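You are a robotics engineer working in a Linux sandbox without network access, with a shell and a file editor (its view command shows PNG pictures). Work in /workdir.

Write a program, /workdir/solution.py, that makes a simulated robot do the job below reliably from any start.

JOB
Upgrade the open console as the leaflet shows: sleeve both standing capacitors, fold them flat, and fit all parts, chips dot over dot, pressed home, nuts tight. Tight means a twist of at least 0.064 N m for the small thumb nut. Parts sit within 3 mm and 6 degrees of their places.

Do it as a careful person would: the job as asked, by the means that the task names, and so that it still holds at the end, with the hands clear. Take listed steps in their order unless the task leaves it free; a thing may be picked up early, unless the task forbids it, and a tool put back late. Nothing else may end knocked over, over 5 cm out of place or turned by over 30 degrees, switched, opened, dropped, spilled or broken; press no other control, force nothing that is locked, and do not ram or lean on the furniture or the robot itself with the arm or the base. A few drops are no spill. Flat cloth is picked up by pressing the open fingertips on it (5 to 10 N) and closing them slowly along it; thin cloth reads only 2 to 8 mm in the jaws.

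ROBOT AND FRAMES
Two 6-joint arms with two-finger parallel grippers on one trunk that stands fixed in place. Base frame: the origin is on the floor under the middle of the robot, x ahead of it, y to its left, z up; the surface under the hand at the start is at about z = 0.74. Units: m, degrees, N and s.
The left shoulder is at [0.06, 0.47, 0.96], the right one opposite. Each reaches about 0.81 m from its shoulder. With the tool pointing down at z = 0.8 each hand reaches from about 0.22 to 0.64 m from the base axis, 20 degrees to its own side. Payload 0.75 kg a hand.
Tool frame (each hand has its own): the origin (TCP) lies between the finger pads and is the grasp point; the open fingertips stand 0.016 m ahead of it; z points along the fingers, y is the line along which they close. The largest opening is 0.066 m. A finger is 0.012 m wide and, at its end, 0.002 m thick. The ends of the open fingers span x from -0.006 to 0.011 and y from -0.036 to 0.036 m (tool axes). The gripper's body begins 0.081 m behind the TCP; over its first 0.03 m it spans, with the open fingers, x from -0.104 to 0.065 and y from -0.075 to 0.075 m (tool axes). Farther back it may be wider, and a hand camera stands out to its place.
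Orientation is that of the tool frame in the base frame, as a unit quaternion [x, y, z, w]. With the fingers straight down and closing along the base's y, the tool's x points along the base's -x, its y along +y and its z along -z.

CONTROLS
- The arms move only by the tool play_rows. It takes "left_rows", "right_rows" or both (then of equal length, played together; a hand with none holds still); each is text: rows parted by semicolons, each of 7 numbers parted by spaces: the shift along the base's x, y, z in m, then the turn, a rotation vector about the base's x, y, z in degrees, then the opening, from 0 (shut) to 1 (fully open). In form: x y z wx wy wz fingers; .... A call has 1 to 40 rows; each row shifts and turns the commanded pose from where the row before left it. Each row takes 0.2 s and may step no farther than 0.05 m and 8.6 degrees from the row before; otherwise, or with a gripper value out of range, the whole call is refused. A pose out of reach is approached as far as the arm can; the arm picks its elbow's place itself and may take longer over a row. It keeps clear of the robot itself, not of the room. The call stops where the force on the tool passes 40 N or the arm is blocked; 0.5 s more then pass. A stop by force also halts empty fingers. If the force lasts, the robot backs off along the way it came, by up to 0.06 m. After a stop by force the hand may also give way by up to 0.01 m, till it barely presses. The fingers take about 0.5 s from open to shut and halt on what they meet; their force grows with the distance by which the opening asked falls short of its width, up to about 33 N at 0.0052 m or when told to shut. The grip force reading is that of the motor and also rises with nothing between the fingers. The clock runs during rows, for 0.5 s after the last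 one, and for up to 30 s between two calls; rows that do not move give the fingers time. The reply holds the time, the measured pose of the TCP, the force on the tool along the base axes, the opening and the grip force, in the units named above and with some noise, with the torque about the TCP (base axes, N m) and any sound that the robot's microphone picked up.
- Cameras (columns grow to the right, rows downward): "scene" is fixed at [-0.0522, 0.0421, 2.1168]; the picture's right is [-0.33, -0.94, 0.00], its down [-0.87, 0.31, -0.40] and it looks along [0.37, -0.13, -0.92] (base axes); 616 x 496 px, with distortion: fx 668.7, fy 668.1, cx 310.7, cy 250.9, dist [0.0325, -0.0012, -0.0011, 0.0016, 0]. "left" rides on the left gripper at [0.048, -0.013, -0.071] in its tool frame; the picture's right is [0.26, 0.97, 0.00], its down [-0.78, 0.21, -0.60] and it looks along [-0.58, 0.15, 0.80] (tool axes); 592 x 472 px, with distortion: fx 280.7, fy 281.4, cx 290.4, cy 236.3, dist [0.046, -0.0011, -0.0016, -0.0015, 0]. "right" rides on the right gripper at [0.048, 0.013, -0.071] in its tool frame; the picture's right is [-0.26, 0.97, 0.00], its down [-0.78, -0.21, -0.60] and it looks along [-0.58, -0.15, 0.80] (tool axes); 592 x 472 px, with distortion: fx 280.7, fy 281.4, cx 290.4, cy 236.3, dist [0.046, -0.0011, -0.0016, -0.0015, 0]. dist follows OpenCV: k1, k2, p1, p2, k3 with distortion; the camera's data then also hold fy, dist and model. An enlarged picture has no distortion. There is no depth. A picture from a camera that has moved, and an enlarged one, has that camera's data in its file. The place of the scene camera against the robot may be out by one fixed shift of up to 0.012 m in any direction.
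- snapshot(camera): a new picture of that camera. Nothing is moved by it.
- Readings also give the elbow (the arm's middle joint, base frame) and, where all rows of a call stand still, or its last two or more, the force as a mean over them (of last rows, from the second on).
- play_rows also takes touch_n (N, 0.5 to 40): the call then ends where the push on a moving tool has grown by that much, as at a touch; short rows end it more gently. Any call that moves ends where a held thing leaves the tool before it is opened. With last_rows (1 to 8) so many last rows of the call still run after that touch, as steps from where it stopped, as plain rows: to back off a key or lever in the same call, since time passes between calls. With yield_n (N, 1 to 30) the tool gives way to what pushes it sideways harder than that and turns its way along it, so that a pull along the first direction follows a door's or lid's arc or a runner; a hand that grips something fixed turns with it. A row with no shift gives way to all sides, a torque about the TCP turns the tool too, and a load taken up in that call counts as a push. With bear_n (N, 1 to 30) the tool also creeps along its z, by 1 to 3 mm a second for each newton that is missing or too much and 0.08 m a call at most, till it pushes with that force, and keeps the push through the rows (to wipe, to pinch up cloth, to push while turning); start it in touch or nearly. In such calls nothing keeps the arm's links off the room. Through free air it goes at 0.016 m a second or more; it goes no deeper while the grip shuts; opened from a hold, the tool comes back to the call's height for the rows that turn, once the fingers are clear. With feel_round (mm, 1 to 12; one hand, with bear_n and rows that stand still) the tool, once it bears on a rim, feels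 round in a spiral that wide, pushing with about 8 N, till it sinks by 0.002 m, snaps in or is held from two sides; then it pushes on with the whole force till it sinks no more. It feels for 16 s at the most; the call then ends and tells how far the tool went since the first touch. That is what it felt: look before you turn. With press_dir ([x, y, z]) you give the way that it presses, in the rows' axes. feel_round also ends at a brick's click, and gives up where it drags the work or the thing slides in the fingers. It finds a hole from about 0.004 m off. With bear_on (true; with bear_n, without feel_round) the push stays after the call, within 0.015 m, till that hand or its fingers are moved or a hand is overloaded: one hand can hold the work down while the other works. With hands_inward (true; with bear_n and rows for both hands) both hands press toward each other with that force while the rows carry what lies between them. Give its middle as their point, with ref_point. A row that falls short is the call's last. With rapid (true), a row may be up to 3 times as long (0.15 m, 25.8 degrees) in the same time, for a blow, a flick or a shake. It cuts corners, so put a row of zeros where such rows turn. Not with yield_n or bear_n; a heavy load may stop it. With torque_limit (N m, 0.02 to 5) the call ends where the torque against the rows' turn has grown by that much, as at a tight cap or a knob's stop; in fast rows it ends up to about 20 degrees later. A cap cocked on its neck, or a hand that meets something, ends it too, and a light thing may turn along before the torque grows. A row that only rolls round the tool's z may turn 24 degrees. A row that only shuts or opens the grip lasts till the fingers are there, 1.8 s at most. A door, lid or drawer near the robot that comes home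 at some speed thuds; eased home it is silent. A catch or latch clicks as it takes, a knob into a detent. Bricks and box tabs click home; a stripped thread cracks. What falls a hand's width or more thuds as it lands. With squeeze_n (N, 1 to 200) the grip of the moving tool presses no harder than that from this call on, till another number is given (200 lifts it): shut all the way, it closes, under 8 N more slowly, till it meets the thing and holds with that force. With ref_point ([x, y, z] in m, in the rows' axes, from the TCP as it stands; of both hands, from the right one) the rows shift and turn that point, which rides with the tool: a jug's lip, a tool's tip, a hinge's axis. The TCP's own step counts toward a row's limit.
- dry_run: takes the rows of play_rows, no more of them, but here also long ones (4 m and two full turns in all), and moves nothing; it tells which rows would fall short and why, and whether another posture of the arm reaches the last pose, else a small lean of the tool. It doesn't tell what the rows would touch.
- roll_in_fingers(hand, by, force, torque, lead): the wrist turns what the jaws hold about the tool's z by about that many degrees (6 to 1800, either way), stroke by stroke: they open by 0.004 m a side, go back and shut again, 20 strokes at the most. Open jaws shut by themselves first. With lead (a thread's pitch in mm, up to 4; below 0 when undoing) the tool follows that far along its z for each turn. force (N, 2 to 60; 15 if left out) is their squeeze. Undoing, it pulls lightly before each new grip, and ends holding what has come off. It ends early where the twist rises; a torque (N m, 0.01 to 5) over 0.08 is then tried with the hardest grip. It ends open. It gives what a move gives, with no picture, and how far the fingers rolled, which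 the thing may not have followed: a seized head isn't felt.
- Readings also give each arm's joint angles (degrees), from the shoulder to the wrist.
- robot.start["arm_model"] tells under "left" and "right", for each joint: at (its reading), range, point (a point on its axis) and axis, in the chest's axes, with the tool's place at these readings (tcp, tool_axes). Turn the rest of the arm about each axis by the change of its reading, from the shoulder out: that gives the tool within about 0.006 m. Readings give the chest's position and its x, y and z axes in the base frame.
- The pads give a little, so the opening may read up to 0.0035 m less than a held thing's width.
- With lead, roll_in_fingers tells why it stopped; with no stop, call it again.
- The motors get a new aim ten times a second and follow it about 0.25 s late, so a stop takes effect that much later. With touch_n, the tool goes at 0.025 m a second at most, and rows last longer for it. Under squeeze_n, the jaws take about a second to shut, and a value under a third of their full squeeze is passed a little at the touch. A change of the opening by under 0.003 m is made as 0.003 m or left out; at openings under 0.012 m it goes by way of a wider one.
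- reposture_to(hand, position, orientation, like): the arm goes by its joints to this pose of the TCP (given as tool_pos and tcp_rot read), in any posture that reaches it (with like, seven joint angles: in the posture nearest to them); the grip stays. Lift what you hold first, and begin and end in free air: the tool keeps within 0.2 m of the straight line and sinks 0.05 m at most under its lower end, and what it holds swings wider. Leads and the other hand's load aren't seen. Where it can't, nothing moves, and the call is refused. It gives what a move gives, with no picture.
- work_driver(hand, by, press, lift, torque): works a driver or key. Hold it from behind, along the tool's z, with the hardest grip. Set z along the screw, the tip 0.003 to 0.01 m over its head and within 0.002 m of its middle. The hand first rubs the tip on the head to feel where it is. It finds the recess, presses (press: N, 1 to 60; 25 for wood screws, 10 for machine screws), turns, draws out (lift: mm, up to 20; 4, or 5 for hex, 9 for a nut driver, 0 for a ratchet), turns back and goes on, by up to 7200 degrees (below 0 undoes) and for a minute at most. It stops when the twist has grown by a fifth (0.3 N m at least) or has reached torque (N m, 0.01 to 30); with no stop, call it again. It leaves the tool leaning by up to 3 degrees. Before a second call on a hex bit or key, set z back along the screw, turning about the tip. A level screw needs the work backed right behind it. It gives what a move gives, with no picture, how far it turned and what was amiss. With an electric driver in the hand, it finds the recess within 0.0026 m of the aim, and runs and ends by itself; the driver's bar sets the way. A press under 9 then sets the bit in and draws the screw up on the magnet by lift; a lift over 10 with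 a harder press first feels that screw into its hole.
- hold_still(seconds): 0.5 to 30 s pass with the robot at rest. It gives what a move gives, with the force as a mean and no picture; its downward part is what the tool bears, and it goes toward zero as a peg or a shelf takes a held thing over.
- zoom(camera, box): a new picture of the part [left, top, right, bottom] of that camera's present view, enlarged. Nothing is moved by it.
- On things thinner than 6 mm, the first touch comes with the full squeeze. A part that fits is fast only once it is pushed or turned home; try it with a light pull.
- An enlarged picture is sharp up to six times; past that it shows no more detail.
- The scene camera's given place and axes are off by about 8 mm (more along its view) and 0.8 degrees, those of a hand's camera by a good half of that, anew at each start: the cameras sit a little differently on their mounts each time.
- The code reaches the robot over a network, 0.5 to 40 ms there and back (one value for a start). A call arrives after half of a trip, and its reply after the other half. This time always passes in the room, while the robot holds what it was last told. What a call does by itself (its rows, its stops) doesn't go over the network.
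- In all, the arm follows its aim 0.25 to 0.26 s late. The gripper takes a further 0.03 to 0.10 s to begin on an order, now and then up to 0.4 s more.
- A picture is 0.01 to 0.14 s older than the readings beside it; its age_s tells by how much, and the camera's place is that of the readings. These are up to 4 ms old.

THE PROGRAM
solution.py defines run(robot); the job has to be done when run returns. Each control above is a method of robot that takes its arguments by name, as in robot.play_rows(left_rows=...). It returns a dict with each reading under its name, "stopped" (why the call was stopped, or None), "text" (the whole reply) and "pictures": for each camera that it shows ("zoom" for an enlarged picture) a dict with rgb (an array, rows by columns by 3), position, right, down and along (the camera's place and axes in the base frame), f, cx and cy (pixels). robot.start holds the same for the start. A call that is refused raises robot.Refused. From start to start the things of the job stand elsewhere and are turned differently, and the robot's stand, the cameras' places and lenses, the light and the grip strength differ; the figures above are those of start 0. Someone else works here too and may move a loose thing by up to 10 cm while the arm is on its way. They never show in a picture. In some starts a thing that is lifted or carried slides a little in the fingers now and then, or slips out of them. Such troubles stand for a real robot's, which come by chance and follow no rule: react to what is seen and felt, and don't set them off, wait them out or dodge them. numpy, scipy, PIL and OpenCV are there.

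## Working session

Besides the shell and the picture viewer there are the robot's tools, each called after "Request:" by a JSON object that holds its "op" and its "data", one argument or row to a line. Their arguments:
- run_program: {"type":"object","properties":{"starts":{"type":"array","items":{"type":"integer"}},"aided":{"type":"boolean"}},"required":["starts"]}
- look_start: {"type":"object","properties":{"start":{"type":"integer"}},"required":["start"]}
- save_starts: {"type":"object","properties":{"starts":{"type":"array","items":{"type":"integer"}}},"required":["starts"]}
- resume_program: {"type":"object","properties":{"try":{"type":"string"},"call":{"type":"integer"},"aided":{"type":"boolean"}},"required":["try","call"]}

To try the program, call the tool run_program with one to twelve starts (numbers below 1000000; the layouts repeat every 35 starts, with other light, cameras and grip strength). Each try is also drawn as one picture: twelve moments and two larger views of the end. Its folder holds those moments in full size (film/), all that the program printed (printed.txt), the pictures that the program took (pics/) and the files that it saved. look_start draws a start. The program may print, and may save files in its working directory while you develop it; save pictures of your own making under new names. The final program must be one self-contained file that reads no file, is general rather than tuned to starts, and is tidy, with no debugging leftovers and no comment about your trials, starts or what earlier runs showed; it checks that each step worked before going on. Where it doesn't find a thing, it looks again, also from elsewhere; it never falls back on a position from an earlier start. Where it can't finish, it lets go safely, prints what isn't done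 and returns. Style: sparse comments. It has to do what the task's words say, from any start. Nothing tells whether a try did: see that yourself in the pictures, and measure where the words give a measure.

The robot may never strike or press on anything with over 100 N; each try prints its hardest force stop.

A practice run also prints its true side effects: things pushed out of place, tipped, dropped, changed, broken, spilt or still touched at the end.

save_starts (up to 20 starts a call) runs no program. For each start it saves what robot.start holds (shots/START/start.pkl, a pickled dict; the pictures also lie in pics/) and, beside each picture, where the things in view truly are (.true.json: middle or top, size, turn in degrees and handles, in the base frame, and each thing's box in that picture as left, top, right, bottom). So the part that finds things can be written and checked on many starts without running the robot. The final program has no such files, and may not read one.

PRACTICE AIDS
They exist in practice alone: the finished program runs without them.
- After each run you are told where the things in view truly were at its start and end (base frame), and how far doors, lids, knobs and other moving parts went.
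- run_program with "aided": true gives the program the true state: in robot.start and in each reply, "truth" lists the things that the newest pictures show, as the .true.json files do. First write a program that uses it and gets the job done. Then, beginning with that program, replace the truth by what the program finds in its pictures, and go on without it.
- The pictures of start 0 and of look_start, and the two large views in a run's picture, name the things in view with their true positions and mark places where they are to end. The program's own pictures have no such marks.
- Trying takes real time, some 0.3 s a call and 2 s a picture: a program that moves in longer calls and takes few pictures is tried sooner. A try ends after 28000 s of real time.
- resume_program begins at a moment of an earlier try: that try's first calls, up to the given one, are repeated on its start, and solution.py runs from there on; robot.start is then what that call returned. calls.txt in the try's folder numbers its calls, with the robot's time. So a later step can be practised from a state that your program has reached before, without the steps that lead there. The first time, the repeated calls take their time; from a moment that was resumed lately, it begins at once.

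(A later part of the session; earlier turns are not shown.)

Request:
{"op": "run_program", "data": {
  "starts": [25,26,27,28,29,30,31,32,33,34,15]
}}

```text
start 25: the program ran to its end; ended at 1704 s after 1144 calls; force stops 0; side effects: none; picture: runs/020_start25/film.png
truly, at the start (base frame, m): open console middle [0.487, -0.012, 0.766], turned 92.0 degrees; shrink sleeve middle [0.277, 0.096, 0.744], turned -66.0 degrees; shrink sleeve middle [0.518, 0.321, 0.744], turned -20.0 degrees; nylon spacer middle [0.339, 0.048, 0.751], turned -2.0 degrees; nylon spacer middle [0.496, -0.322, 0.751], turned 20.0 degrees; heat sink middle [0.476, 0.167, 0.757], turned -15.0 degrees; cartridge guide middle [0.543, -0.261, 0.758], turned 127.0 degrees; static memory chip middle [0.282, 0.046, 0.744], turned -47.0 degrees; static memory chip middle [0.36, 0.349, 0.744], turned -76.0 degrees; boot chip middle [0.617, 0.193, 0.744], turned -92.0 degrees; upgrade card middle [0.437, -0.274, 0.756], turned -106.0 degrees; small thumb nut middle [0.369, -0.279, 0.751], turned 60.0 degrees; small thumb nut middle [0.32, -0.377, 0.751], turned 43.0 degrees; graphics chip middle [0.278, -0.269, 0.744], turned -90.0 degrees; modulator lid middle [0.52, 0.245, 0.757], turned -90.0 degrees; jack block middle [0.568, -0.347, 0.758], turned -153.0 degrees
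truly, at the end (base frame, m): open console middle [0.484, -0.011, 0.766], turned 92.0 degrees; shrink sleeve middle [0.501, -0.094, 0.772], turned -88.0 degrees; shrink sleeve middle [0.5, -0.062, 0.772], turned 92.0 degrees; nylon spacer middle [0.489, -0.03, 0.771], turned -86.0 degrees; heat sink middle [0.428, -0.065, 0.78], turned -88.0 degrees; cartridge guide middle [0.428, 0.012, 0.778], turned -88.0 degrees; static memory chip middle [0.542, -0.093, 0.77], turned 92.0 degrees; static memory chip middle [0.541, -0.039, 0.77], turned 92.0 degrees; boot chip middle [0.539, 0.019, 0.77], turned 92.0 degrees; upgrade card middle [0.487, 0.014, 0.774], turned 92.0 degrees; small thumb nut middle [0.486, 0.059, 0.785], turned -75.0 degrees; small thumb nut middle [0.488, -0.031, 0.785], turned 136.0 degrees; graphics chip middle [0.487, 0.014, 0.783], turned 92.0 degrees; modulator lid middle [0.445, -0.114, 0.784], turned -88.0 degrees; jack block middle [0.441, 0.097, 0.781], turned 92.0 degrees
The console is upgraded.

start 26: the program ran to its end; ended at 1545 s after 1054 calls; force stops 0; side effects: none; picture: runs/020_start26/film.png
truly, at the start (base frame, m): open console middle [0.475, -0.1, 0.766], turned -90.0 degrees; shrink sleeve middle [0.32, 0.094, 0.749], turned 4.0 degrees; shrink sleeve middle [0.494, 0.119, 0.749], turned -6.0 degrees; nylon spacer middle [0.293, 0.002, 0.746], turned -175.0 degrees; nylon spacer middle [0.319, -0.366, 0.751], turned 145.0 degrees; heat sink middle [0.541, 0.082, 0.757], turned 134.0 degrees; cartridge guide middle [0.555, -0.31, 0.758], turned -90.0 degrees; static memory chip middle [0.413, 0.117, 0.752], turned 21.0 degrees; static memory chip middle [0.315, 0.171, 0.752], turned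 -67.0 degrees; boot chip middle [0.382, 0.24, 0.749], turned 172.0 degrees; upgrade card middle [0.42, -0.335, 0.761], turned -90.0 degrees; small thumb nut middle [0.355, -0.376, 0.751], turned -90.0 degrees; small thumb nut middle [0.374, -0.507, 0.747], turned -13.0 degrees; graphics chip middle [0.49, -0.305, 0.757], turned -90.0 degrees; modulator lid middle [0.52, 0.195, 0.757], turned -90.0 degrees; jack block middle [0.37, -0.438, 0.758], turned -87.0 degrees
truly, at the end (base frame, m): open console middle [0.472, -0.102, 0.766], turned -89.0 degrees; shrink sleeve middle [0.457, -0.05, 0.772], turned -89.0 degrees; shrink sleeve middle [0.457, -0.018, 0.772], turned 91.0 degrees; nylon spacer middle [0.468, -0.082, 0.771], turned 107.0 degrees; heat sink middle [0.53, -0.049, 0.78], turned 91.0 degrees; cartridge guide middle [0.529, -0.125, 0.778], turned -89.0 degrees; static memory chip middle [0.415, -0.019, 0.77], turned -89.0 degrees; static memory chip middle [0.416, -0.073, 0.77], turned -89.0 degrees; boot chip middle [0.417, -0.131, 0.77], turned -89.0 degrees; upgrade card middle [0.469, -0.127, 0.774], turned -89.0 degrees; small thumb nut middle [0.469, -0.172, 0.785], turned 61.0 degrees; small thumb nut middle [0.468, -0.082, 0.785], turned -177.0 degrees; graphics chip middle [0.469, -0.127, 0.783], turned -89.0 degrees; modulator lid middle [0.513, 0.0, 0.784], turned -89.0 degrees; jack block middle [0.514, -0.211, 0.781], turned -89.0 degrees
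The console is upgraded.

start 27: the program ran to its end; ended at 1521 s after 1048 calls; force stops 0; side effects: none; picture: runs/020_start27/film.png
truly, at the start (base frame, m): open console middle [0.475, -0.05, 0.766], turned -90.0 degrees; shrink sleeve middle [0.282, 0.147, 0.744], turned -40.0 degrees; shrink sleeve middle [0.322, 0.256, 0.749], turned -4.0 degrees; nylon spacer middle [0.584, -0.108, 0.751], turned -72.0 degrees; nylon spacer middle [0.513, -0.326, 0.751], turned 48.0 degrees; heat sink middle [0.568, 0.147, 0.757], turned 147.0 degrees; cartridge guide middle [0.555, -0.26, 0.758], turned -90.0 degrees; static memory chip middle [0.507, 0.158, 0.749], turned -50.0 degrees; static memory chip middle [0.356, 0.223, 0.752], turned -42.0 degrees; boot chip middle [0.568, 0.321, 0.748], turned 168.0 degrees; upgrade card middle [0.42, -0.285, 0.761], turned -90.0 degrees; small thumb nut middle [0.293, -0.278, 0.747], turned 103.0 degrees; small thumb nut middle [0.357, -0.474, 0.747], turned 166.0 degrees; graphics chip middle [0.278, -0.212, 0.744], turned 71.0 degrees; modulator lid middle [0.52, 0.245, 0.757], turned -90.0 degrees; jack block middle [0.549, -0.438, 0.749], turned -61.0 degrees
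truly, at the end (base frame, m): open console middle [0.472, -0.051, 0.766], turned -89.0 degrees; shrink sleeve middle [0.454, 0.032, 0.772], turned -89.0 degrees; shrink sleeve middle [0.455, 0.0, 0.772], turned -89.0 degrees; heat sink middle [0.529, 0.001, 0.78], turned 91.0 degrees; cartridge guide middle [0.528, -0.074, 0.778], turned -89.0 degrees; static memory chip middle [0.415, -0.022, 0.77], turned -89.0 degrees; static memory chip middle [0.415, 0.032, 0.77], turned -89.0 degrees; boot chip middle [0.416, -0.08, 0.77], turned -89.0 degrees; upgrade card middle [0.468, -0.076, 0.774], turned -89.0 degrees; small thumb nut middle [0.468, -0.031, 0.785], turned -88.0 degrees; small thumb nut middle [0.468, -0.121, 0.785], turned -103.0 degrees; graphics chip middle [0.468, -0.076, 0.783], turned -89.0 degrees; modulator lid middle [0.513, 0.051, 0.784], turned -89.0 degrees; jack block middle [0.513, -0.16, 0.781], turned -90.0 degrees
The console is upgraded.

start 28: the program ran to its end; ended at 1776 s after 1180 calls; force stops 0; side effects: none; picture: runs/020_start28/film.png
truly, at the start (base frame, m): open console middle [0.475, -0.1, 0.766], turned -90.0 degrees; shrink sleeve middle [0.391, 0.115, 0.749], turned -9.0 degrees; shrink sleeve middle [0.293, 0.128, 0.744], turned 105.0 degrees; nylon spacer middle [0.327, -0.159, 0.751], turned 144.0 degrees; heat sink middle [0.567, 0.106, 0.757], turned 166.0 degrees; cartridge guide middle [0.536, -0.358, 0.758], turned -110.0 degrees; static memory chip middle [0.274, 0.076, 0.744], turned 45.0 degrees; static memory chip middle [0.318, 0.216, 0.752], turned 180.0 degrees; boot chip middle [0.415, 0.297, 0.744], turned 12.0 degrees; upgrade card middle [0.319, -0.358, 0.756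], turned -76.0 degrees; small thumb nut middle [0.37, -0.378, 0.751], turned 25.0 degrees; small thumb nut middle [0.3, -0.527, 0.747], turned -151.0 degrees; graphics chip middle [0.49, -0.305, 0.757], turned -90.0 degrees; modulator lid middle [0.52, 0.195, 0.757], turned -90.0 degrees; jack block middle [0.513, -0.478, 0.757], turned 26.0 degrees; standing blue capacitor middle [0.477, -0.016, 0.785], turned to 0.0 degrees (shut 0.0, open 90.0)
truly, at the end (base frame, m): open console middle [0.471, -0.101, 0.766], turned -89.0 degrees; shrink sleeve middle [0.456, -0.017, 0.772], turned 91.0 degrees; shrink sleeve middle [0.454, -0.049, 0.772], turned 91.0 degrees; nylon spacer middle [0.467, -0.081, 0.771], turned 61.0 degrees; heat sink middle [0.529, -0.049, 0.78], turned 89.0 degrees; cartridge guide middle [0.528, -0.124, 0.778], turned 91.0 degrees; static memory chip middle [0.414, -0.018, 0.77], turned -89.0 degrees; static memory chip middle [0.415, -0.072, 0.77], turned -89.0 degrees; boot chip middle [0.415, -0.13, 0.77], turned -89.0 degrees; upgrade card middle [0.467, -0.126, 0.774], turned -89.0 degrees; small thumb nut middle [0.467, -0.081, 0.785], turned -149.0 degrees; small thumb nut middle [0.468, -0.171, 0.785], turned 153.0 degrees; graphics chip middle [0.467, -0.126, 0.783], turned -90.0 degrees; modulator lid middle [0.512, 0.001, 0.784], turned -90.0 degrees; jack block middle [0.512, -0.21, 0.781], turned -90.0 degrees
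truly, parts that move: standing blue capacitor turns from 0 (shut) to 90 (open) degrees: 0 at the start, -1.6 to 90 on the way, 90 at the end; standing brown capacitor turns from 0 (shut) to 90 (open) degrees: 0 at the start, -3.7 to 90 on the way, 90 at the end
The console is upgraded.

start 29: the program ran to its end; ended at 2681 s after 1844 calls; force stops 0; side effects: none; picture: runs/020_start29/film.png
truly, at the start (base frame, m): open console middle [0.458, -0.076, 0.766], turned 8.0 degrees; shrink sleeve middle [0.265, 0.03, 0.744], turned 175.0 degrees; shrink sleeve middle [0.561, 0.287, 0.749], turned -93.0 degrees; nylon spacer middle [0.343, 0.076, 0.751], turned 87.0 degrees; heat sink middle [0.531, 0.133, 0.757], turned 161.0 degrees; cartridge guide middle [0.564, -0.268, 0.758], turned -104.0 degrees; static memory chip middle [0.597, 0.14, 0.752], turned 96.0 degrees; static memory chip middle [0.355, 0.373, 0.744], turned 167.0 degrees; boot chip middle [0.359, 0.288, 0.749], turned 159.0 degrees; upgrade card middle [0.312, -0.326, 0.759], turned 1.0 degrees; small thumb nut middle [0.477, -0.312, 0.751], turned -80.0 degrees; small thumb nut middle [0.418, -0.396, 0.751], turned 164.0 degrees; graphics chip middle [0.325, -0.247, 0.749], turned 76.0 degrees; modulator lid middle [0.52, 0.245, 0.757], turned -90.0 degrees; jack block middle [0.267, -0.402, 0.753], turned 77.0 degrees; standing blue capacitor middle [0.375, -0.086, 0.785], turned to 0.0 degrees (shut 0.0, open 90.0)
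truly, at the end (base frame, m): open console middle [0.449, -0.088, 0.766], turned 5.0 degrees; shrink sleeve middle [0.366, -0.111, 0.772], turned 5.0 degrees; shrink sleeve middle [0.398, -0.108, 0.772], turned 5.0 degrees; nylon spacer middle [0.43, -0.094, 0.771], turned 172.0 degrees; heat sink middle [0.392, -0.036, 0.78], turned -174.0 degrees; cartridge guide middle [0.468, -0.03, 0.778], turned -175.0 degrees; static memory chip middle [0.37, -0.152, 0.77], turned 5.0 degrees; static memory chip middle [0.424, -0.147, 0.77], turned 5.0 degrees; boot chip middle [0.482, -0.142, 0.77], turned 5.0 degrees; upgrade card middle [0.474, -0.09, 0.774], turned 5.0 degrees; small thumb nut middle [0.429, -0.094, 0.785], turned 18.0 degrees; small thumb nut middle [0.519, -0.086, 0.785], turned -41.0 degrees; graphics chip middle [0.474, -0.09, 0.783], turned 5.0 degrees; modulator lid middle [0.343, -0.056, 0.784], turned -175.0 degrees; jack block middle [0.267, -0.402, 0.753], turned 77.0 degrees; standing blue capacitor middle [0.366, -0.107, 0.773], turned to 90.0 degrees (shut 0.0, open 90.0)
truly, parts that move: standing blue capacitor turns from 0 (shut) to 90 (open) degrees: 0 at the start, -0.4 to 90 on the way, 90 at the end; standing brown capacitor turns from 0 (shut) to 90 (open) degrees: 0 at the start, -2.8 to 90 on the way, 90 at the end
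Not done: fit the jack block

start 30: the program ran to its end; ended at 1386 s after 972 calls; force stops 0; side effects: none; picture: runs/020_start30/film.png
truly, at the start (base frame, m): open console middle [0.475, -0.05, 0.766], turned -90.0 degrees; shrink sleeve middle [0.278, -0.017, 0.744], turned -132.0 degrees; shrink sleeve middle [0.398, 0.22, 0.749], turned 6.0 degrees; nylon spacer middle [0.38, -0.204, 0.751], turned -170.0 degrees; nylon spacer middle [0.355, -0.278, 0.751], turned -90.0 degrees; heat sink middle [0.464, 0.149, 0.757], turned -13.0 degrees; cartridge guide middle [0.555, -0.26, 0.758], turned -90.0 degrees; static memory chip middle [0.271, 0.156, 0.744], turned 117.0 degrees; static memory chip middle [0.537, 0.192, 0.749], turned 80.0 degrees; boot chip middle [0.493, 0.374, 0.744], turned 5.0 degrees; upgrade card middle [0.461, -0.323, 0.753], turned -124.0 degrees; small thumb nut middle [0.316, -0.329, 0.751], turned 90.0 degrees; small thumb nut middle [0.357, -0.455, 0.747], turned -100.0 degrees; graphics chip middle [0.274, -0.084, 0.744], turned -127.0 degrees; modulator lid middle [0.52, 0.245, 0.757], turned -90.0 degrees; jack block middle [0.532, -0.437, 0.749], turned -83.0 degrees
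truly, at the end (base frame, m): open console middle [0.473, -0.05, 0.766], turned -89.0 degrees; shrink sleeve middle [0.458, 0.002, 0.772], turned -89.0 degrees; shrink sleeve middle [0.455, 0.034, 0.772], turned -89.0 degrees; heat sink middle [0.53, 0.003, 0.78], turned -90.0 degrees; cartridge guide middle [0.53, -0.072, 0.778], turned -89.0 degrees; static memory chip middle [0.416, 0.033, 0.77], turned -89.0 degrees; static memory chip middle [0.417, -0.021, 0.77], turned -89.0 degrees; boot chip middle [0.418, -0.079, 0.77], turned -89.0 degrees; upgrade card middle [0.47, -0.075, 0.774], turned -89.0 degrees; small thumb nut middle [0.469, -0.03, 0.785], turned -163.0 degrees; small thumb nut middle [0.47, -0.12, 0.785], turned 75.0 degrees; graphics chip middle [0.47, -0.075, 0.783], turned -89.0 degrees; modulator lid middle [0.513, 0.053, 0.784], turned 91.0 degrees; jack block middle [0.515, -0.158, 0.781], turned -89.0 degrees
The console is upgraded.

start 31: the program ran to its end; ended at 1650 s after 1093 calls; force stops 0; side effects: none; picture: runs/020_start31/film.png
truly, at the start (base frame, m): open console middle [0.475, -0.1, 0.766], turned -90.0 degrees; shrink sleeve middle [0.572, 0.085, 0.749], turned -4.0 degrees; shrink sleeve middle [0.418, 0.29, 0.744], turned -52.0 degrees; nylon spacer middle [0.288, -0.208, 0.746], turned -26.0 degrees; nylon spacer middle [0.366, -0.35, 0.751], turned 84.0 degrees; heat sink middle [0.493, 0.083, 0.757], turned -121.0 degrees; cartridge guide middle [0.555, -0.31, 0.758], turned -90.0 degrees; static memory chip middle [0.313, 0.081, 0.754], turned 3.0 degrees; static memory chip middle [0.427, 0.21, 0.749], turned -6.0 degrees; upgrade card middle [0.317, -0.358, 0.756], turned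 -84.0 degrees; small thumb nut middle [0.471, -0.375, 0.751], turned -138.0 degrees; small thumb nut middle [0.356, -0.52, 0.747], turned 17.0 degrees; graphics chip middle [0.49, -0.305, 0.757], turned -90.0 degrees; modulator lid middle [0.52, 0.195, 0.757], turned -90.0 degrees; jack block middle [0.58, -0.435, 0.757], turned 51.0 degrees; standing blue capacitor middle [0.477, -0.016, 0.785], turned to 0.0 degrees (shut 0.0, open 90.0)
truly, at the end (base frame, m): open console middle [0.467, -0.106, 0.766], turned -98.0 degrees; shrink sleeve middle [0.46, -0.052, 0.772], turned 82.0 degrees; shrink sleeve middle [0.464, -0.02, 0.772], turned 82.0 degrees; nylon spacer middle [0.453, -0.174, 0.771], turned 56.0 degrees; heat sink middle [0.533, -0.062, 0.78], turned -98.0 degrees; cartridge guide middle [0.519, -0.137, 0.778], turned -98.0 degrees; static memory chip middle [0.424, -0.014, 0.77], turned -98.0 degrees; static memory chip middle [0.416, -0.068, 0.77], turned -98.0 degrees; boot chip middle [0.408, -0.125, 0.77], turned -98.0 degrees; upgrade card middle [0.46, -0.13, 0.774], turned -98.0 degrees; small thumb nut middle [0.466, -0.085, 0.785], turned -71.0 degrees; small thumb nut middle [0.453, -0.174, 0.785], turned -114.0 degrees; graphics chip middle [0.46, -0.13, 0.783], turned -98.0 degrees; modulator lid middle [0.524, -0.011, 0.784], turned -99.0 degrees; jack block middle [0.491, -0.219, 0.781], turned -98.0 degrees
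truly, parts that move: standing blue capacitor turns from 0 (shut) to 90 (open) degrees: 0 at the start, -2.6 to 90 on the way, 90 at the end; standing brown capacitor turns from 0 (shut) to 90 (open) degrees: 0 at the start, -3.6 to 90 on the way, 90 at the end
The console is upgraded.

start 32: the program ran to its end; ended at 1627 s after 1128 calls; force stops 0; side effects: none; picture: runs/020_start32/film.png
truly, at the start (base frame, m): open console middle [0.458, -0.09, 0.766], turned 9.0 degrees; shrink sleeve middle [0.35, 0.135, 0.749], turned -97.0 degrees; shrink sleeve middle [0.298, 0.178, 0.744], turned 160.0 degrees; nylon spacer middle [0.286, -0.186, 0.746], turned -164.0 degrees; nylon spacer middle [0.316, -0.268, 0.751], turned -68.0 degrees; heat sink middle [0.491, 0.132, 0.757], turned -169.0 degrees; cartridge guide middle [0.512, -0.294, 0.758], turned -108.0 degrees; static memory chip middle [0.589, 0.161, 0.749], turned -89.0 degrees; static memory chip middle [0.397, 0.3, 0.753], turned 101.0 degrees; boot chip middle [0.603, 0.273, 0.755], turned 42.0 degrees; upgrade card middle [0.42, -0.285, 0.761], turned -90.0 degrees; small thumb nut middle [0.36, -0.293, 0.751], turned -39.0 degrees; small thumb nut middle [0.469, -0.429, 0.747], turned -42.0 degrees; graphics chip middle [0.322, -0.243, 0.753], turned -136.0 degrees; modulator lid middle [0.52, 0.245, 0.757], turned -90.0 degrees; jack block middle [0.307, -0.434, 0.749], turned -86.0 degrees
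truly, at the end (base frame, m): open console middle [0.459, -0.093, 0.766], turned 7.0 degrees; shrink sleeve middle [0.377, -0.117, 0.772], turned -173.0 degrees; shrink sleeve middle [0.409, -0.114, 0.772], turned 7.0 degrees; heat sink middle [0.4, -0.042, 0.78], turned -173.0 degrees; cartridge guide middle [0.476, -0.034, 0.778], turned -173.0 degrees; static memory chip middle [0.436, -0.152, 0.77], turned 7.0 degrees; static memory chip middle [0.382, -0.159, 0.77], turned 7.0 degrees; boot chip middle [0.493, -0.145, 0.77], turned 7.0 degrees; upgrade card middle [0.484, -0.094, 0.774], turned 7.0 degrees; small thumb nut middle [0.439, -0.099, 0.785], turned 163.0 degrees; small thumb nut middle [0.529, -0.088, 0.785], turned -39.0 degrees; graphics chip middle [0.484, -0.094, 0.783], turned 7.0 degrees; modulator lid middle [0.352, -0.064, 0.784], turned -173.0 degrees; jack block middle [0.562, -0.04, 0.781], turned 7.0 degrees; standing blue capacitor middle [0.377, -0.114, 0.773], turned to 90.0 degrees (shut 0.0, open 90.0); standing brown capacitor middle [0.408, -0.11, 0.773], turned to 90.0 degrees (shut 0.0, open 90.0)
truly, parts that move: standing blue capacitor turns from 0 (shut) to 90 (open) degrees: 90 at the start, 90 to 90 on the way, 90 at the end; standing brown capacitor turns from 0 (shut) to 90 (open) degrees: 90 at the start, 90 to 90 on the way, 90 at the end
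The console is upgraded.

start 33: the program ran to its end; ended at 1630 s after 1073 calls; force stops 0; side effects: none; picture: runs/020_start33/film.png
truly, at the start (base frame, m): open console middle [0.475, -0.05, 0.766], turned -90.0 degrees; shrink sleeve middle [0.281, 0.088, 0.744], turned 178.0 degrees; shrink sleeve middle [0.445, 0.322, 0.744], turned -174.0 degrees; nylon spacer middle [0.585, -0.204, 0.751], turned 83.0 degrees; nylon spacer middle [0.352, -0.316, 0.751], turned -122.0 degrees; heat sink middle [0.282, 0.176, 0.752], turned 113.0 degrees; cartridge guide middle [0.523, -0.286, 0.758], turned -90.0 degrees; static memory chip middle [0.508, 0.14, 0.749], turned 122.0 degrees; static memory chip middle [0.281, 0.252, 0.744], turned -50.0 degrees; boot chip middle [0.634, 0.245, 0.744], turned 102.0 degrees; upgrade card middle [0.42, -0.285, 0.761], turned -90.0 degrees; graphics chip middle [0.49, -0.255, 0.757], turned -90.0 degrees; modulator lid middle [0.52, 0.245, 0.757], turned -90.0 degrees; jack block middle [0.497, -0.394, 0.756], turned 102.0 degrees; standing blue capacitor middle [0.477, 0.034, 0.785], turned to 0.0 degrees (shut 0.0, open 90.0); standing brown capacitor middle [0.477, 0.002, 0.785], turned to 0.0 degrees (shut 0.0, open 90.0)
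truly, at the end (base frame, m): open console middle [0.472, -0.05, 0.766], turned -89.0 degrees; shrink sleeve middle [0.455, 0.001, 0.772], turned -89.0 degrees; heat sink middle [0.53, 0.002, 0.78], turned -89.0 degrees; cartridge guide middle [0.529, -0.073, 0.778], turned -89.0 degrees; static memory chip middle [0.416, -0.021, 0.77], turned -89.0 degrees; static memory chip middle [0.415, 0.033, 0.77], turned -89.0 degrees; boot chip middle [0.416, -0.079, 0.77], turned -89.0 degrees; upgrade card middle [0.468, -0.075, 0.774], turned -89.0 degrees; small thumb nut middle [0.469, -0.12, 0.785], turned 61.0 degrees; small thumb nut middle [0.468, -0.03, 0.785], turned 96.0 degrees; graphics chip middle [0.468, -0.075, 0.783], turned -89.0 degrees; modulator lid middle [0.513, 0.052, 0.784], turned 91.0 degrees; jack block middle [0.513, -0.159, 0.781], turned -89.0 degrees
truly, parts that move: standing blue capacitor turns from 0 (shut) to 90 (open) degrees: 0 at the start, -3.4 to 90 on the way, 90 at the end; standing brown capacitor turns from 0 (shut) to 90 (open) degrees: 0 at the start, -8 to 90 on the way, 90 at the end
The console is upgraded.

start 34: the program ran to its end; ended at 1914 s after 1263 calls; force stops 0; side effects: none; picture: runs/020_start34/film.png
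truly, at the start (base frame, m): open console middle [0.475, -0.05, 0.766], turned -90.0 degrees; shrink sleeve middle [0.589, 0.163, 0.749], turned -8.0 degrees; shrink sleeve middle [0.337, 0.297, 0.749], turned 0.0 degrees; nylon spacer middle [0.293, -0.244, 0.746], turned 72.0 degrees; nylon spacer middle [0.326, -0.321, 0.751], turned -41.0 degrees; heat sink middle [0.52, 0.155, 0.757], turned -90.0 degrees; cartridge guide middle [0.56, -0.301, 0.758], turned 104.0 degrees; static memory chip middle [0.276, 0.073, 0.744], turned -87.0 degrees; static memory chip middle [0.481, 0.326, 0.744], turned 13.0 degrees; boot chip middle [0.464, 0.227, 0.749], turned 78.0 degrees; upgrade card middle [0.42, -0.285, 0.761], turned -90.0 degrees; small thumb nut middle [0.465, -0.305, 0.751], turned -177.0 degrees; small thumb nut middle [0.315, -0.418, 0.747], turned -44.0 degrees; graphics chip middle [0.49, -0.255, 0.757], turned -90.0 degrees; modulator lid middle [0.52, 0.245, 0.757], turned -90.0 degrees; jack block middle [0.443, -0.431, 0.756], turned -157.0 degrees
truly, at the end (base frame, m): open console middle [0.471, -0.051, 0.766], turned -90.0 degrees; shrink sleeve middle [0.454, 0.032, 0.772], turned -90.0 degrees; shrink sleeve middle [0.455, 0.0, 0.772], turned -90.0 degrees; nylon spacer middle [0.468, -0.031, 0.771], turned 174.0 degrees; heat sink middle [0.529, 0.001, 0.78], turned -90.0 degrees; cartridge guide middle [0.527, -0.075, 0.778], turned 90.0 degrees; static memory chip middle [0.415, -0.022, 0.77], turned -90.0 degrees; static memory chip middle [0.415, 0.032, 0.77], turned -90.0 degrees; boot chip middle [0.416, -0.08, 0.77], turned -90.0 degrees; upgrade card middle [0.468, -0.076, 0.774], turned -90.0 degrees; small thumb nut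 middle [0.468, -0.121, 0.785], turned -114.0 degrees; small thumb nut middle [0.467, -0.031, 0.785], turned 46.0 degrees; graphics chip middle [0.468, -0.076, 0.783], turned -90.0 degrees; modulator lid middle [0.513, 0.051, 0.784], turned 90.0 degrees; jack block middle [0.512, -0.16, 0.781], turned -90.0 degrees
The console is upgraded.

start 15: the program ran to its end; ended at 3530 s after 1935 calls; force stops 0; side effects: none; picture: runs/020_start15/film.png
truly, at the start (base frame, m): open console middle [0.475, -0.05, 0.766], turned -90.0 degrees; shrink sleeve middle [0.559, 0.153, 0.749], turned -10.0 degrees; shrink sleeve middle [0.361, 0.222, 0.749], turned -3.0 degrees; nylon spacer middle [0.327, -0.071, 0.751], turned -25.0 degrees; heat sink middle [0.278, -0.041, 0.752], turned 88.0 degrees; cartridge guide middle [0.555, -0.26, 0.758], turned -90.0 degrees; static memory chip middle [0.317, 0.153, 0.752], turned -57.0 degrees; static memory chip middle [0.288, 0.293, 0.744], turned 89.0 degrees; boot chip middle [0.414, 0.338, 0.744], turned 161.0 degrees; upgrade card middle [0.363, -0.264, 0.754], turned -20.0 degrees; small thumb nut middle [0.509, -0.289, 0.751], turned 27.0 degrees; small thumb nut middle [0.294, -0.381, 0.747], turned 9.0 degrees; graphics chip middle [0.274, -0.164, 0.744], turned 64.0 degrees; modulator lid middle [0.52, 0.245, 0.757], turned -90.0 degrees; jack block middle [0.476, -0.431, 0.753], turned 90.0 degrees; standing blue capacitor middle [0.477, 0.034, 0.785], turned to 0.0 degrees (shut 0.0, open 90.0)
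truly, at the end (base frame, m): open console middle [0.473, -0.052, 0.766], turned -90.0 degrees; shrink sleeve middle [0.458, 0.032, 0.772], turned -90.0 degrees; shrink sleeve middle [0.662, -0.087, 0.744], turned 51.0 degrees; nylon spacer middle [0.469, -0.121, 0.771], turned -72.0 degrees; heat sink middle [0.531, 0.001, 0.78], turned -90.0 degrees; cartridge guide middle [0.529, -0.075, 0.778], turned -90.0 degrees; static memory chip middle [0.417, -0.022, 0.77], turned -90.0 degrees; static memory chip middle [0.416, 0.032, 0.77], turned -90.0 degrees; boot chip middle [0.417, -0.08, 0.77], turned -90.0 degrees; upgrade card middle [0.469, -0.077, 0.774], turned -90.0 degrees; small thumb nut middle [0.469, -0.122, 0.785], turned -151.0 degrees; small thumb nut middle [0.469, -0.032, 0.785], turned -180.0 degrees; graphics chip middle [0.469, -0.077, 0.783], turned -90.0 degrees; modulator lid middle [0.514, 0.05, 0.784], turned -90.0 degrees; jack block middle [0.513, -0.161, 0.781], turned -90.0 degrees
truly, parts that move: standing blue capacitor turns from 0 (shut) to 90 (open) degrees: 0 at the start, -4.8 to 90 on the way, 90 at the end; standing brown capacitor turns from 0 (shut) to 90 (open) degrees: 0 at the start, 0 to 0.8 on the way, 0.7 at the end
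Not done: fit the sleeve, fold a capacitor
```

```bash
cd /workdir; python3 dev/sm.py 020_start25 020_start26 020_start27 020_start28 020_start29 020_start30 020_start31 020_start32 020_start33 020_start34 020_start15 2>&1 | cut -c1-220
```

```text
== 020_start25
 0 sleeve  318s @126:Ls4.98 @147:Rf2.23~ left=0.18 seen [ 0.83 -0.41 0.2 ] in(0.87)
 1 sleeve  55s @196:Rf2.19 left=1.01 seen [ 0.33 -0.53 1.06] in(0.88)
 2 boot  145s fold[0.84 0.56 0.33 0.17 0.28 0.25] fold[0.87 0.41 0.31 0.22 0.28 0.24] @263:Ls4.26 @285:Lf2.08~ left=1.26 p10 p18 p24 in(0.7) p12 p20!
 3 memory  134s @337:Ls3.06 @357:Rf1.48~~ left=3.12~~ left=2.77 p10 p18 p24 in(0.82) p12!
 4 memory  124s st @433:Rf1.69 <<449 out of reach>> @460:Rf0.94 left=0.86 p10 p18 p24 in(0.81) p12 p20!
 5 spacer  51s @515:Rf0.71 left=-0.08 seen [ 0.26 -0.41 -0.21] in(0.77)
 6 spacer  49s @558:Rf1.34 left=-0.85 seen [ 0.65 -0.52 -0.57] in(0.76)
 7 upgrad  81s @598:Rs4.37 @618:Rf1.06 left=0.46 p10 p18!
 8 thumb  188s @656:Rf0.92 left=3.48 STAYED | | | | | | | tw0.16 tw0.17 tw0.17 tw0.17 tw0.21 tw0.15
 9 thumb  194s @773:Rf1.87 left=3.3 STAYED | | | | | | tw0.14 | tw0.14 tw0.26 tw0.24 tw0.14 tw0.16
10 graphi  73s @893:Rf1.45 left=1.61 p10 p18 p24 in(0.79) p12 p20!
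11 modula  73s @945:Lf2.09 <<948 the modulator lid does not lie as it seemed to>> st @953:Lf2.37~~ left=0.75 p10 p18!
12 heat  65s @993:Lf1.05~ left=-0.57 seen [-0.34 -0.13 -0.41] in(0.58)
13 jack  82s @1039:Rs2.58 @1060:Lf0.6 left=2.18 p10 p18!
14 cartri  56s @1095:Rf0.35~~ left=4.81 seen [0.3 0.41 4.34] in(0.88)
 in(0.5) in(0.91) END [] cpu 269 s, 395 MB
== 020_start26
 0 sleeve  272s @126:Lf3.4 left=0.23 seen [0.49 0.15 0.62] in(0.95)
 1 sleeve  60s @172:Lf2.39 left=1.16 seen [0.27 0.79 0.78] in(0.91)
 2 boot  120s fold[0.87 0.28 0.21 0.19 0.17 0.18] fold[0.85 0.35 0.25 0.21 0.27 0.26] @239:Lf3.42 left=0.76 p10 p18 p24 in(0.71) p12 p20!
 3 memory  99s @293:Ls2.56 @314:Ls2.99 <<317 the memory chip does not lie as it seemed to>> st @320:Lf1.88 left=0.81 p10 p18!
 4 memory  45s @354:Rf0.64 left=0.26 p10 p18!
 5 spacer  73s @389:Rf0.45~~ left=12.1 left=-0.7 seen [ 0.11 0.22 -0.51] in(0.87)
 6 spacer  51s @450:Rf0.66 left=-0.72 seen [-0.14 0.57 -0.54] in(0.86)
 7 upgrad  49s @492:Rf0.27 left=0.55 p10 p18! <<529 stopped in row 3 (right hand): the held thing left the tool; the commanded pose is>>
 8 thumb  234s @535:Rf0.41 <<546 stopped in row 4 (right hand): the held thing left the tool; the commanded pose is>> st @553:Rf0.42 left=4.57 STAYED | | | | | | | tw0.14 tw0.27 tw0.23 tw0.22 tw0.19
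 9 thumb  253s @678:Rs5.21 st @701:Rf3.51 left=4.19 STAYED | | | | | | tw0.14 | tw0.14 tw0.14 tw0.16 tw0.23 tw0.15
10 graphi  44s @834:Rf0.48 left=0.32 p10 p18 p24!
11 modula  44s @870:Lf1.47 left=1.17 p10!
12 heat  84s @906:Ls2.37 @926:Rf0.59 left=-0.4 seen [-0.13 0.14 -0.33] in(0.59)
13 jack  50s @968:Rf0.16 left=0.65 p10 p18!
14 cartri  51s @1007:Rf0.21~~ left=1.23 seen [0.06 0.2 0.61] in(0.96)
 in(0.53) in(0.95) END [] cpu 305 s, 384 MB
== 020_start27
 0 sleeve  267s @126:Lf2.8 left=0.11 seen [0.42 0.71 0.63] in(0.94)
 1 sleeve  56s @173:Lf2.2 left=-0.32 seen [0.44 2.42 0.43] in(0.79)
 2 boot  211s fold[0.65 0.48 0.22 0.2  0.29 0.21] fold[0.64 0.42 0.41 0.3  0.22 0.22] @240:Ls4.13 st @264:Ls2.26 st @287:Ls2.06 @308:Rf0.47 left=-0.34 p10 p18!
 3 memory  68s @347:Lf0.77 left=2.3 p10 p18 p24 in(0.79) p12 p20!
 4 memory  73s @400:Lf0.93~ left=0.74 p10 p18 p24 in(0.71) p12!
 5 spacer  52s @455:Rf1.05 SLID left=-0.27 seen [-0.52 0.1 -0.34] in(0.8)
 6 spacer  55s @498:Rf0.43~ left=-0.37 seen [-0.49 0.53 -0.09] in(0.89)
 7 upgrad  46s @543:Rf0.32 left=0.64 p10!
 8 thumb  190s @581:Rf0.75 left=3.85 STAYED | | | | | | tw0.15 tw0.22 tw0.17 tw0.14 tw0.17 | tw0.29 tw0.27
 9 thumb  204s @695:Rf0.4 left=5.23 STAYED | | | | | | | tw0.22 tw0.17 tw0.17 tw0.15 tw0.14 tw0.24 tw0.21
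10 graphi  46s @822:Rf0.55 left=-0.54 p10 p18!
11 modula  47s @858:Lf0.52 left=-0.24
12 heat  74s @895:Lf1.72 <<898 the heat sink does not lie as it seemed to>> st LOOK @904:Lf1.31~~ left=-0.27 seen [-0.09 0.24 0.11] in(0.61)
13 jack  76s @944:Rs2.01 @966:Rf0.64 left=1.31 p10!
14 cartri  44s @1000:Rf0.49~ left=1.08 seen [-0.35 0.56 0.73] in(0.94)
 in(0.52) in(0.95) END [] cpu 257 s, 366 MB
== 020_start28
 0 sleeve  386s @169:Ls4.95 @190:Lf2.13 left=1.13 seen [0.46 0.46 1.53] in(0.94)
 1 sleeve  60s @235:Lf2.14~ left=1.48 seen [0.38 0.9 1.53] in(0.95)
 2 boot  121s fold[0.87 0.35 0.21 0.22 0.18 0.17] fold[0.66 0.37 0.24 0.18 0.3  0.25] @303:Lf2.94 left=1.12 p10 p18 p24 in(0.73) p12 p20!
 3 memory  73s @357:Lf1.59 left=1.2 p10 p18 p24 in(0.81) p12 p20!
 4 memory  65s @413:Rf0.76 left=0.38 p10 p18 p24 in(0.69) p12!
 5 spacer  50s @466:Rf0.44 left=-0.45 seen [-0.62 0.51 -0.2 ] in(0.88)
 6 spacer  231s @508:Rs1.51 <<520 stopped in row 9 (right hand): the held thing left the tool; the commanded pose is>> st LOOK @542:Rs1.33 <<545 the upgrade card does not lie as it seemed to>> st @550:Rs1.9 st st SEARCH 
 7 upgrad  48s @645:Rf0.38 left=1.13 p10 p18!
 8 thumb  200s @682:Rf0.42~ left=4.89 STAYED | | | | | | | tw0.21 tw0.16 tw0.2 tw0.15 tw0.29 tw0.28
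 9 thumb  247s @806:Rf0.47 <<809 the thumb nut does not lie as it seemed to>> st @812:Rf0.45 <<815 the thumb nut does not lie as it seemed to>> st @818:Rf0.54~ left=5.34 STAYED | | | | | | | tw0.15 tw0.18 tw0.19 tw0.33 t
10 graphi  63s @951:Rf0.48 left=0.58 p10 p18 p24 in(0.75) p12 p20!
11 modula  52s @1003:Lf1.18 SLID~~ left=4.25 p10 p18!
12 heat  58s @1040:Lf3.89~ left=0.45 seen [2.28 0.05 0.88] in(0.45)
13 jack  62s SEARCH SEARCH @1095:Rf0.19~ left=1.6 p10!
14 cartri  48s @1130:Rf0.22 left=0.36 seen [-0.48 0.67 0.44] in(0.92)
 in(0.6) in(0.93) END [] cpu 374 s, 330 MB
== 020_start29
 0 sleeve  408s DRAG @188:Lf2.78~~ left=0.64 seen [-0.03 -1.58 0.85] in(0.75)
 1 sleeve  67s @239:Lf2.34~ left=0.58 seen [ 0.14 -0.7  0.88] in(0.87)
 2 boot  157s fold[0.89 0.49 0.2  0.25 0.18 0.38] fold[0.9  0.53 0.28 0.21 0.23 0.36] @309:Ls2.33 @330:Rf0.57~~ left=2.52 p10 p18 p24 in(0.73) p12 p20!
 3 memory  140s @384:Ls2.17 @405:Ls2.87 @425:Rf0.59 left=0.84 p10 p18 p24 in(0.82) p12 p20!
 4 memory  65s @480:Rf0.82 left=1.51 p10 p18 p24 in(0.81) p12!
 5 spacer  51s @531:Rf0.72 left=-0.52 seen [ 0.54 0.31 -0.53] in(0.79)
 6 spacer  86s @574:Rs1.26 @597:Rf0.65 left=-0.82 seen [ 0.54 0.51 -0.57] in(0.78)
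 7 upgrad  46s @638:Rf0.37 left=0.88 p10 p18!
 8 thumb  213s @676:Rf0.4 left=4.82 STAYED | | | | | | | tw0.14 tw0.14 tw0.14 tw0.18 tw0.2 tw0.2 tw0.16 tw0.29 tw0.2
 9 thumb  204s @810:Rf0.8~ left=3.7 STAYED | | | | | | tw0.14 | tw0.16 tw0.16 tw0.15
10 graphi  41s @937:Rf0.89 left=1.34 p10 p18 p24!
11 modula  46s @971:Lf0.37 left=0.58 p10!
12 heat  43s @1008:Lf0.43 left=-0.76 seen [ 0.3 -0.86 -0.18] in(0.52)
13 jack FAILED 544s NO st NO st NO SEARCH SEARCH NO st NO st NO SEARCH SEARCH SEARCH SEARCH st NO st NO SEARCH NO st NO st NO SEARCH SEARCH SEARCH NO st NO st NO SEARCH NO st NO st NO SEARCH <<1431 no jack block was foun
14 cartri  53s @1431:Rf0.34~~ left=6.15 seen [0.24 0.52 5.67] in(0.93)
13 jack FAILED 514s in(0.64) in(0.94) SEARCH SEARCH NO st NO st NO SEARCH NO st NO st NO SEARCH SEARCH SEARCH SEARCH NO st NO st NO SEARCH SEARCH SEARCH NO st NO st NO SEARCH <<1842 no jack block was found>>
 END ['fit the jack block'] cpu 518 s, 369 MB
== 020_start30
 0 sleeve  268s @126:Lf2.84 left=0.3 seen [0.42 0.79 0.57] in(0.92)
 1 sleeve  58s @172:Lf2.21 left=0.92 seen [0.36 1.45 1.05] in(0.91)
 2 boot  138s fold[0.67 0.28 0.3  0.28 0.26 0.36] fold[0.8  0.3  0.21 0.22 0.34 0.24] @237:Ls2.03 @257:Rf0.47 left=1.11 p10 p18 p24 in(0.74) p12!
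 3 memory  70s @310:Lf0.81 left=1.5 p10 p18 p24 in(0.78) p12 p20!
 4 memory  66s @363:Lf0.57 left=-0.21 p10 p18 p24 in(0.8) p12 p20!
 5 spacer  50s @415:Rf0.65 left=-0.55 seen [-0.61 0.23 -0.59] in(0.82)
 6 spacer  50s @458:Rf0.47~ left=-0.54 seen [-0.48 0.55 -0.35] in(0.86)
 7 upgrad  46s @501:Rf0.36~ left=2.27 p10!
 8 thumb  163s @536:Rf0.92 left=2.78 STAYED | | | | | | tw0.16 tw0.14 tw0.14 tw0.15 tw0.14
 9 thumb  197s @633:Rf0.39 left=4.86 STAYED | | | | | | | tw0.19 tw0.21 tw0.16 tw0.23 tw0.2
10 graphi  40s @755:Rf0.61 left=1.93 p10 p18 p24!
11 modula  57s @789:Lf0.45~~ left=2.04 p10 p18!
12 heat  56s @827:Lf1.21~~ left=-0.97 seen [ 0.46 0.25 -0.24] in(0.58)
13 jack  75s @871:Rs2.04 @892:Rf0.67 left=1.09 p10 p18!
14 cartri  39s @926:Rf0.57 left=0.36 seen [-0.38 0.2  0.31] in(0.87)
 in(0.53) in(0.91) END [] cpu 224 s, 379 MB
== 020_start31
 0 sleeve  280s @126:Lf2.49~~ left=0.72 seen [0.55 1.11 0.62] in(0.89)
 1 sleeve  60s @176:Lf2.36 left=2.46 seen [0.04 0.57 2.12] in(0.91)
 2 boot  234s fold[0.67 0.24 0.2  0.25 0.26 0.19] fold[0.7  0.28 0.2  0.26 0.25 0.2 ] @242:Ls8.07 st @267:Ls2.21 st @290:Ls2.04 @310:Rf0.47 left=-0.44 p10 p18 p24 in(0.76) p12 p20!
 3 memory  83s @365:Lf2.18 left=1.69 p10 p18 p24 in(0.84) p12!
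 4 memory  73s @422:Lf0.71 left=0.23 p10 p18 p24 in(0.77) p12 p20!
 5 spacer  60s @478:Rf0.47~~ left=3.12 seen [-0.47 0.36 2.84] in(0.86)
 6 spacer  56s @520:Rf0.51~ left=-1.05 seen [-0.34 0.7 -0.79] in(0.85)
 7 upgrad  54s @564:Rf1.94~~ left=1.68 p10!
 8 thumb  203s @600:Rf0.44~ left=3.59 SLID seen [-0.11 0.15 3.72] | | | | | | tw0.16 tw0.15 tw0.15 | tw0.17 tw0.29 tw0.26
 9 thumb  263s @725:Rf0.41 <<740 the console is not where it was>> @757:Rf0.4 left=5.34 STAYED | | | | | | | tw0.14 tw0.15 tw0.17 tw0.19 tw0.17 tw0.14
10 graphi  39s @881:Rf0.48 left=1.36 p10 p18!
11 modula  46s @913:Lf1.24 left=1.14 p10!
12 heat  57s @947:Rf1.55~ left=0.37 seen [0.12 0.42 0.62] in(0.44)
13 jack  54s @989:Rf0.51 left=0.74 p10 p18!
14 cartri  72s @1026:Rf0.21~~ left=11.21~~ left=4.31 seen [-0.02 0.2  4.35] in(0.87)
 in(0.6) in(0.93) END [] cpu 265 s, 367 MB
== 020_start32
 0 sleeve  267s @125:Lf2.38~~ left=1.43 seen [-0.3 -0.83 1.63] in(0.87)
 1 sleeve  105s @174:Ls5.05 @195:Lf2.08 left=1.24 seen [ 0.53 -0.61 1.38] in(0.9)
 2 boot  119s fold[0.94 0.56 0.28 0.25 0.17 0.39] fold[0.94 0.58 0.33 0.17 0.22 0.39] @262:Ls2.64 @284:Rf0.52 left=0.38 p10 p18!
 3 memory  141s @319:Ls2.5 @341:Ls2.47 @361:Rf0.55 left=0.47 p10 p18 p24 in(0.82) p12!
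 4 memory  74s @414:Rf0.77~~ left=2.7 p10 p18 p24 in(0.82) p12 p20 p27!
 5 spacer  47s @469:Rf0.44 left=-0.59 seen [ 0.23 0.18 -0.52] in(0.86)
 6 spacer  79s @511:Rf0.92 <<514 the spacer does not lie as it seemed to>> st @517:Rf0.91 SLID~~ left=2.14 seen [0.24 0.57 1.72] in(0.84)
 7 upgrad  42s @559:Rf0.31 left=0.78 p10!
 8 thumb  201s @592:Rf0.39 left=3.34 STAYED | | | | | | | tw0.2 tw0.22 tw0.19 tw0.26 tw0.19
 9 thumb  192s @720:Rf0.61~ left=5.14 STAYED | | | | | | tw0.16 | tw0.14 tw0.14 tw0.19 tw0.21 tw0.17 tw0.2
10 graphi  160s @840:Rf0.73 <<843 the graphics chip does not lie as it seemed to>> st @846:Rf0.69 left=1.9 p10 p18 p24 in(0.64) in(0.43) in(0.42) st @891:Rf0.59 left=1.02 p10 p18 p24 in(0.81) p12 p20 p27 in(0.68) p12 p20
11 modula  47s @961:Lf0.38 left=-0.44 p10!
12 heat  49s @1000:Lf0.37~ left=-0.05 seen [ 0.32 -0.57 0.07] in(0.58)
13 jack  48s @1043:Rf0.63 left=1.7 p10 p18!
14 cartri  43s @1080:Rf0.34 left=-0.09 seen [ 0.18 0.53 -0.04] in(0.9)
 in(0.58) in(0.94) END [] cpu 301 s, 393 MB
== 020_start33
 0 sleeve  272s @126:Lf4.03 left=0.53 seen [0.44 0.93 0.57] in(0.86)
 1 sleeve  61s @169:Lf2.33 left=1.34 seen [0.42 1.35 1.1 ] in(0.84)
 2 boot  186s fold[0.65 0.31 0.26 0.24 0.32 0.3 ] fold[0.66 0.21 0.3  0.22 0.31 0.18] @234:Ls7.03 st @257:Ls2.29 @277:Rf1.17 left=1.11 p10 p18 p24 in(0.78) p12 p20!
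 3 memory  47s @333:Lf1.14 left=-0.06 p10!
 4 memory  166s @366:Ls8.33 st @389:Ls6.54 st @412:Ls2.72 st @435:Lf0.58 left=0.61 p10!
 5 spacer  51s @469:Rf0.69 left=-0.78 seen [-0.31 0.7 -0.65] in(0.82)
 6 spacer  51s @511:Rf0.43 left=-0.9 seen [-0.63 0.34 -0.79] in(0.87)
 7 upgrad  52s @551:Rf0.31~~ left=1.16 p10 p18!
 8 thumb  184s @589:Rf0.81 left=3.39 STAYED | | | | | | | tw0.15 tw0.2 tw0.19
 9 thumb  290s st @706:Rf3.75 <<709 the thumb nut does not lie as it seemed to>> st @714:Rs5.23 st @737:Rf3.41 left=3.96 STAYED | | | | | | | tw0.14 tw0.17 tw0.23 tw0.21
10 graphi  46s @875:Rf0.8~ left=0.73 p10 p18 p24!
11 modula  54s @911:Lf0.54~ left=1.29 p10!
12 heat  57s @949:Lf1.36~ left=-0.77 seen [ 0.11 0.24 -0.14] in(0.67)
13 jack  58s @990:Rf1.47~ left=1.93 p10 p18!
14 cartri  43s @1026:Rf0.55 left=0.1 seen [-0.36 0.61 0.13] in(0.95)
 in(0.62) in(0.96) END [] cpu 320 s, 368 MB
== 020_start34
 0 sleeve  262s @126:Lf3.96 left=0.69 seen [0.69 0.34 0.69] in(0.88)
 1 sleeve  295s st @176:Rs1.26 SEARCH SEARCH @279:Lf4.3 left=1.52 seen [0.41 0.63 1.45] in(0.93)
 2 boot  108s fold[0.47 0.15 0.26 0.26 0.32 0.23] fold[0.59 0.16 0.19 0.24 0.26 0.26] @347:Lf1.43 left=0.16 p10 p18 p24 in(0.75) p12 p20!
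 3 memory  72s @401:Rf0.6~~ left=2.85 p10 p18 p24 in(0.73) p12!
 4 memory  187s st st @461:Ls8.67 st @484:Ls6.57 st @507:Ls2.7 st @530:Lf0.54 left=0.01 p10 p18!
 5 spacer  56s @564:Rf0.72 left=-0.22 seen [-0.24 0.27 -0.15] in(0.74)
 6 spacer  49s @608:Rf0.49 left=-0.03 seen [ 0.01 -0.06 -0.18] in(0.79)
 7 upgrad  47s @648:Rf0.45 left=1.31 p10 p18!
 8 thumb  186s @686:Rf0.79 left=4.46 STAYED | | | | | | tw0.14 tw0.19 tw0.19 | tw0.2 tw0.23
 9 thumb  206s @800:Rf0.41 left=5.31 STAYED | | | | | | | tw0.16 tw0.22 tw0.16 tw0.24 tw0.23
10 graphi  64s @928:Rf0.56 left=2.11 p10 p18 p24 in(0.75) p12 p20!
11 modula  57s @979:Lf0.57~ left=0.83 p10 p18!
12 heat  43s @1020:Lf1.34 left=-0.29 seen [0.42 0.32 0.2 ] in(0.64)
13 jack  217s st NO st st NO st NO SEARCH SEARCH TIGHT st @1179:Rf0.23~ left=1.89 p10!
14 cartri  53s @1214:Rf0.56~~ left=1.1 seen [-0.37 0.18 0.57] in(0.9)
 in(0.6) in(0.9) END [] cpu 421 s, 370 MB
== 020_start15
 0 sleeve  378s @171:Lf3.92 left=1.64 seen [0.55 0.98 1.75] in(0.88)
 1 sleeve FAILED 1347s @216:Lf4.11 <<229 stopped in row 20 (left hand): the held thing left the tool; the commanded pose is>> st LOOK st @263:Lf2.61 <<266 the sleeve does not lie as it seemed to>> st LOOK st @288:Rs1.25 
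 2 boot  241s fold[0.82 0.33 0.26 0.22 0.26 0.29] @711:Ls8.35 st @734:Ls6.7 st @757:Ls2.29 @777:Ls2.18 @798:Rf0.49~ left=1.0 p10 p18 p24 in(0.75) p12 p20!
 3 memory  118s @851:Ls8.73 @873:Lf1.64 <<876 the memory chip does not lie as it seemed to>> st @879:Lf1.0 left=0.74 p10 p18 p24 in(0.87) p12!
 4 memory  151s st @934:Ls6.98 st @958:Ls2.31 <<961 the memory chip does not lie as it seemed to>> st @966:Ls2.35 <<969 the memory chip lies the other way round>> @971:Ls4.01 @991:Lf0.55 left=0.9 p10 p18!
 5 spacer  59s @1025:Rf0.65~ left=-1.09 seen [-0.88 0.67 -1.01] in(0.77)
 6 spacer  48s @1069:Rf0.44 left=-0.71 seen [-0.28 0.71 -0.65] in(0.87)
 7 upgrad  46s @1113:Rf1.33 left=0.69 p10 p18!
 8 thumb  197s @1151:Rf0.73 left=3.56 STAYED | | | | | | tw0.14 tw0.14 | tw0.18 tw0.16 tw0.2 tw0.17 tw0.22 tw0.16
 9 thumb  209s @1274:Rf0.45~ left=5.12 STAYED | | | | | | | tw0.17 tw0.14 tw0.15 tw0.27 tw0.2 tw0.22 tw0.15
10 graphi  43s @1403:Rf0.55 left=1.5 p10 p18!
11 modula  43s @1437:Lf0.67 left=0.19
12 heat  53s @1473:Rf1.49 left=-0.41 seen [-0.34 0.2 -0.16] in(0.6)
13 jack  81s @1516:Rs3.06 @1536:Rf0.63 left=1.0 p10!
14 cartri  44s @1571:Rf0.49~ left=0.07 seen [-0.37 0.63 0.29] in(0.96)
 1 sleeve FAILED 464s in(0.55) in(0.96) SEARCH NO st NO st NO SEARCH NO st NO st NO SEARCH SEARCH SEARCH SEARCH SEARCH SEARCH NO st
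 END ['fit the sleeve', 'fold a capacitor'] cpu 1199 s, 370 MB
```

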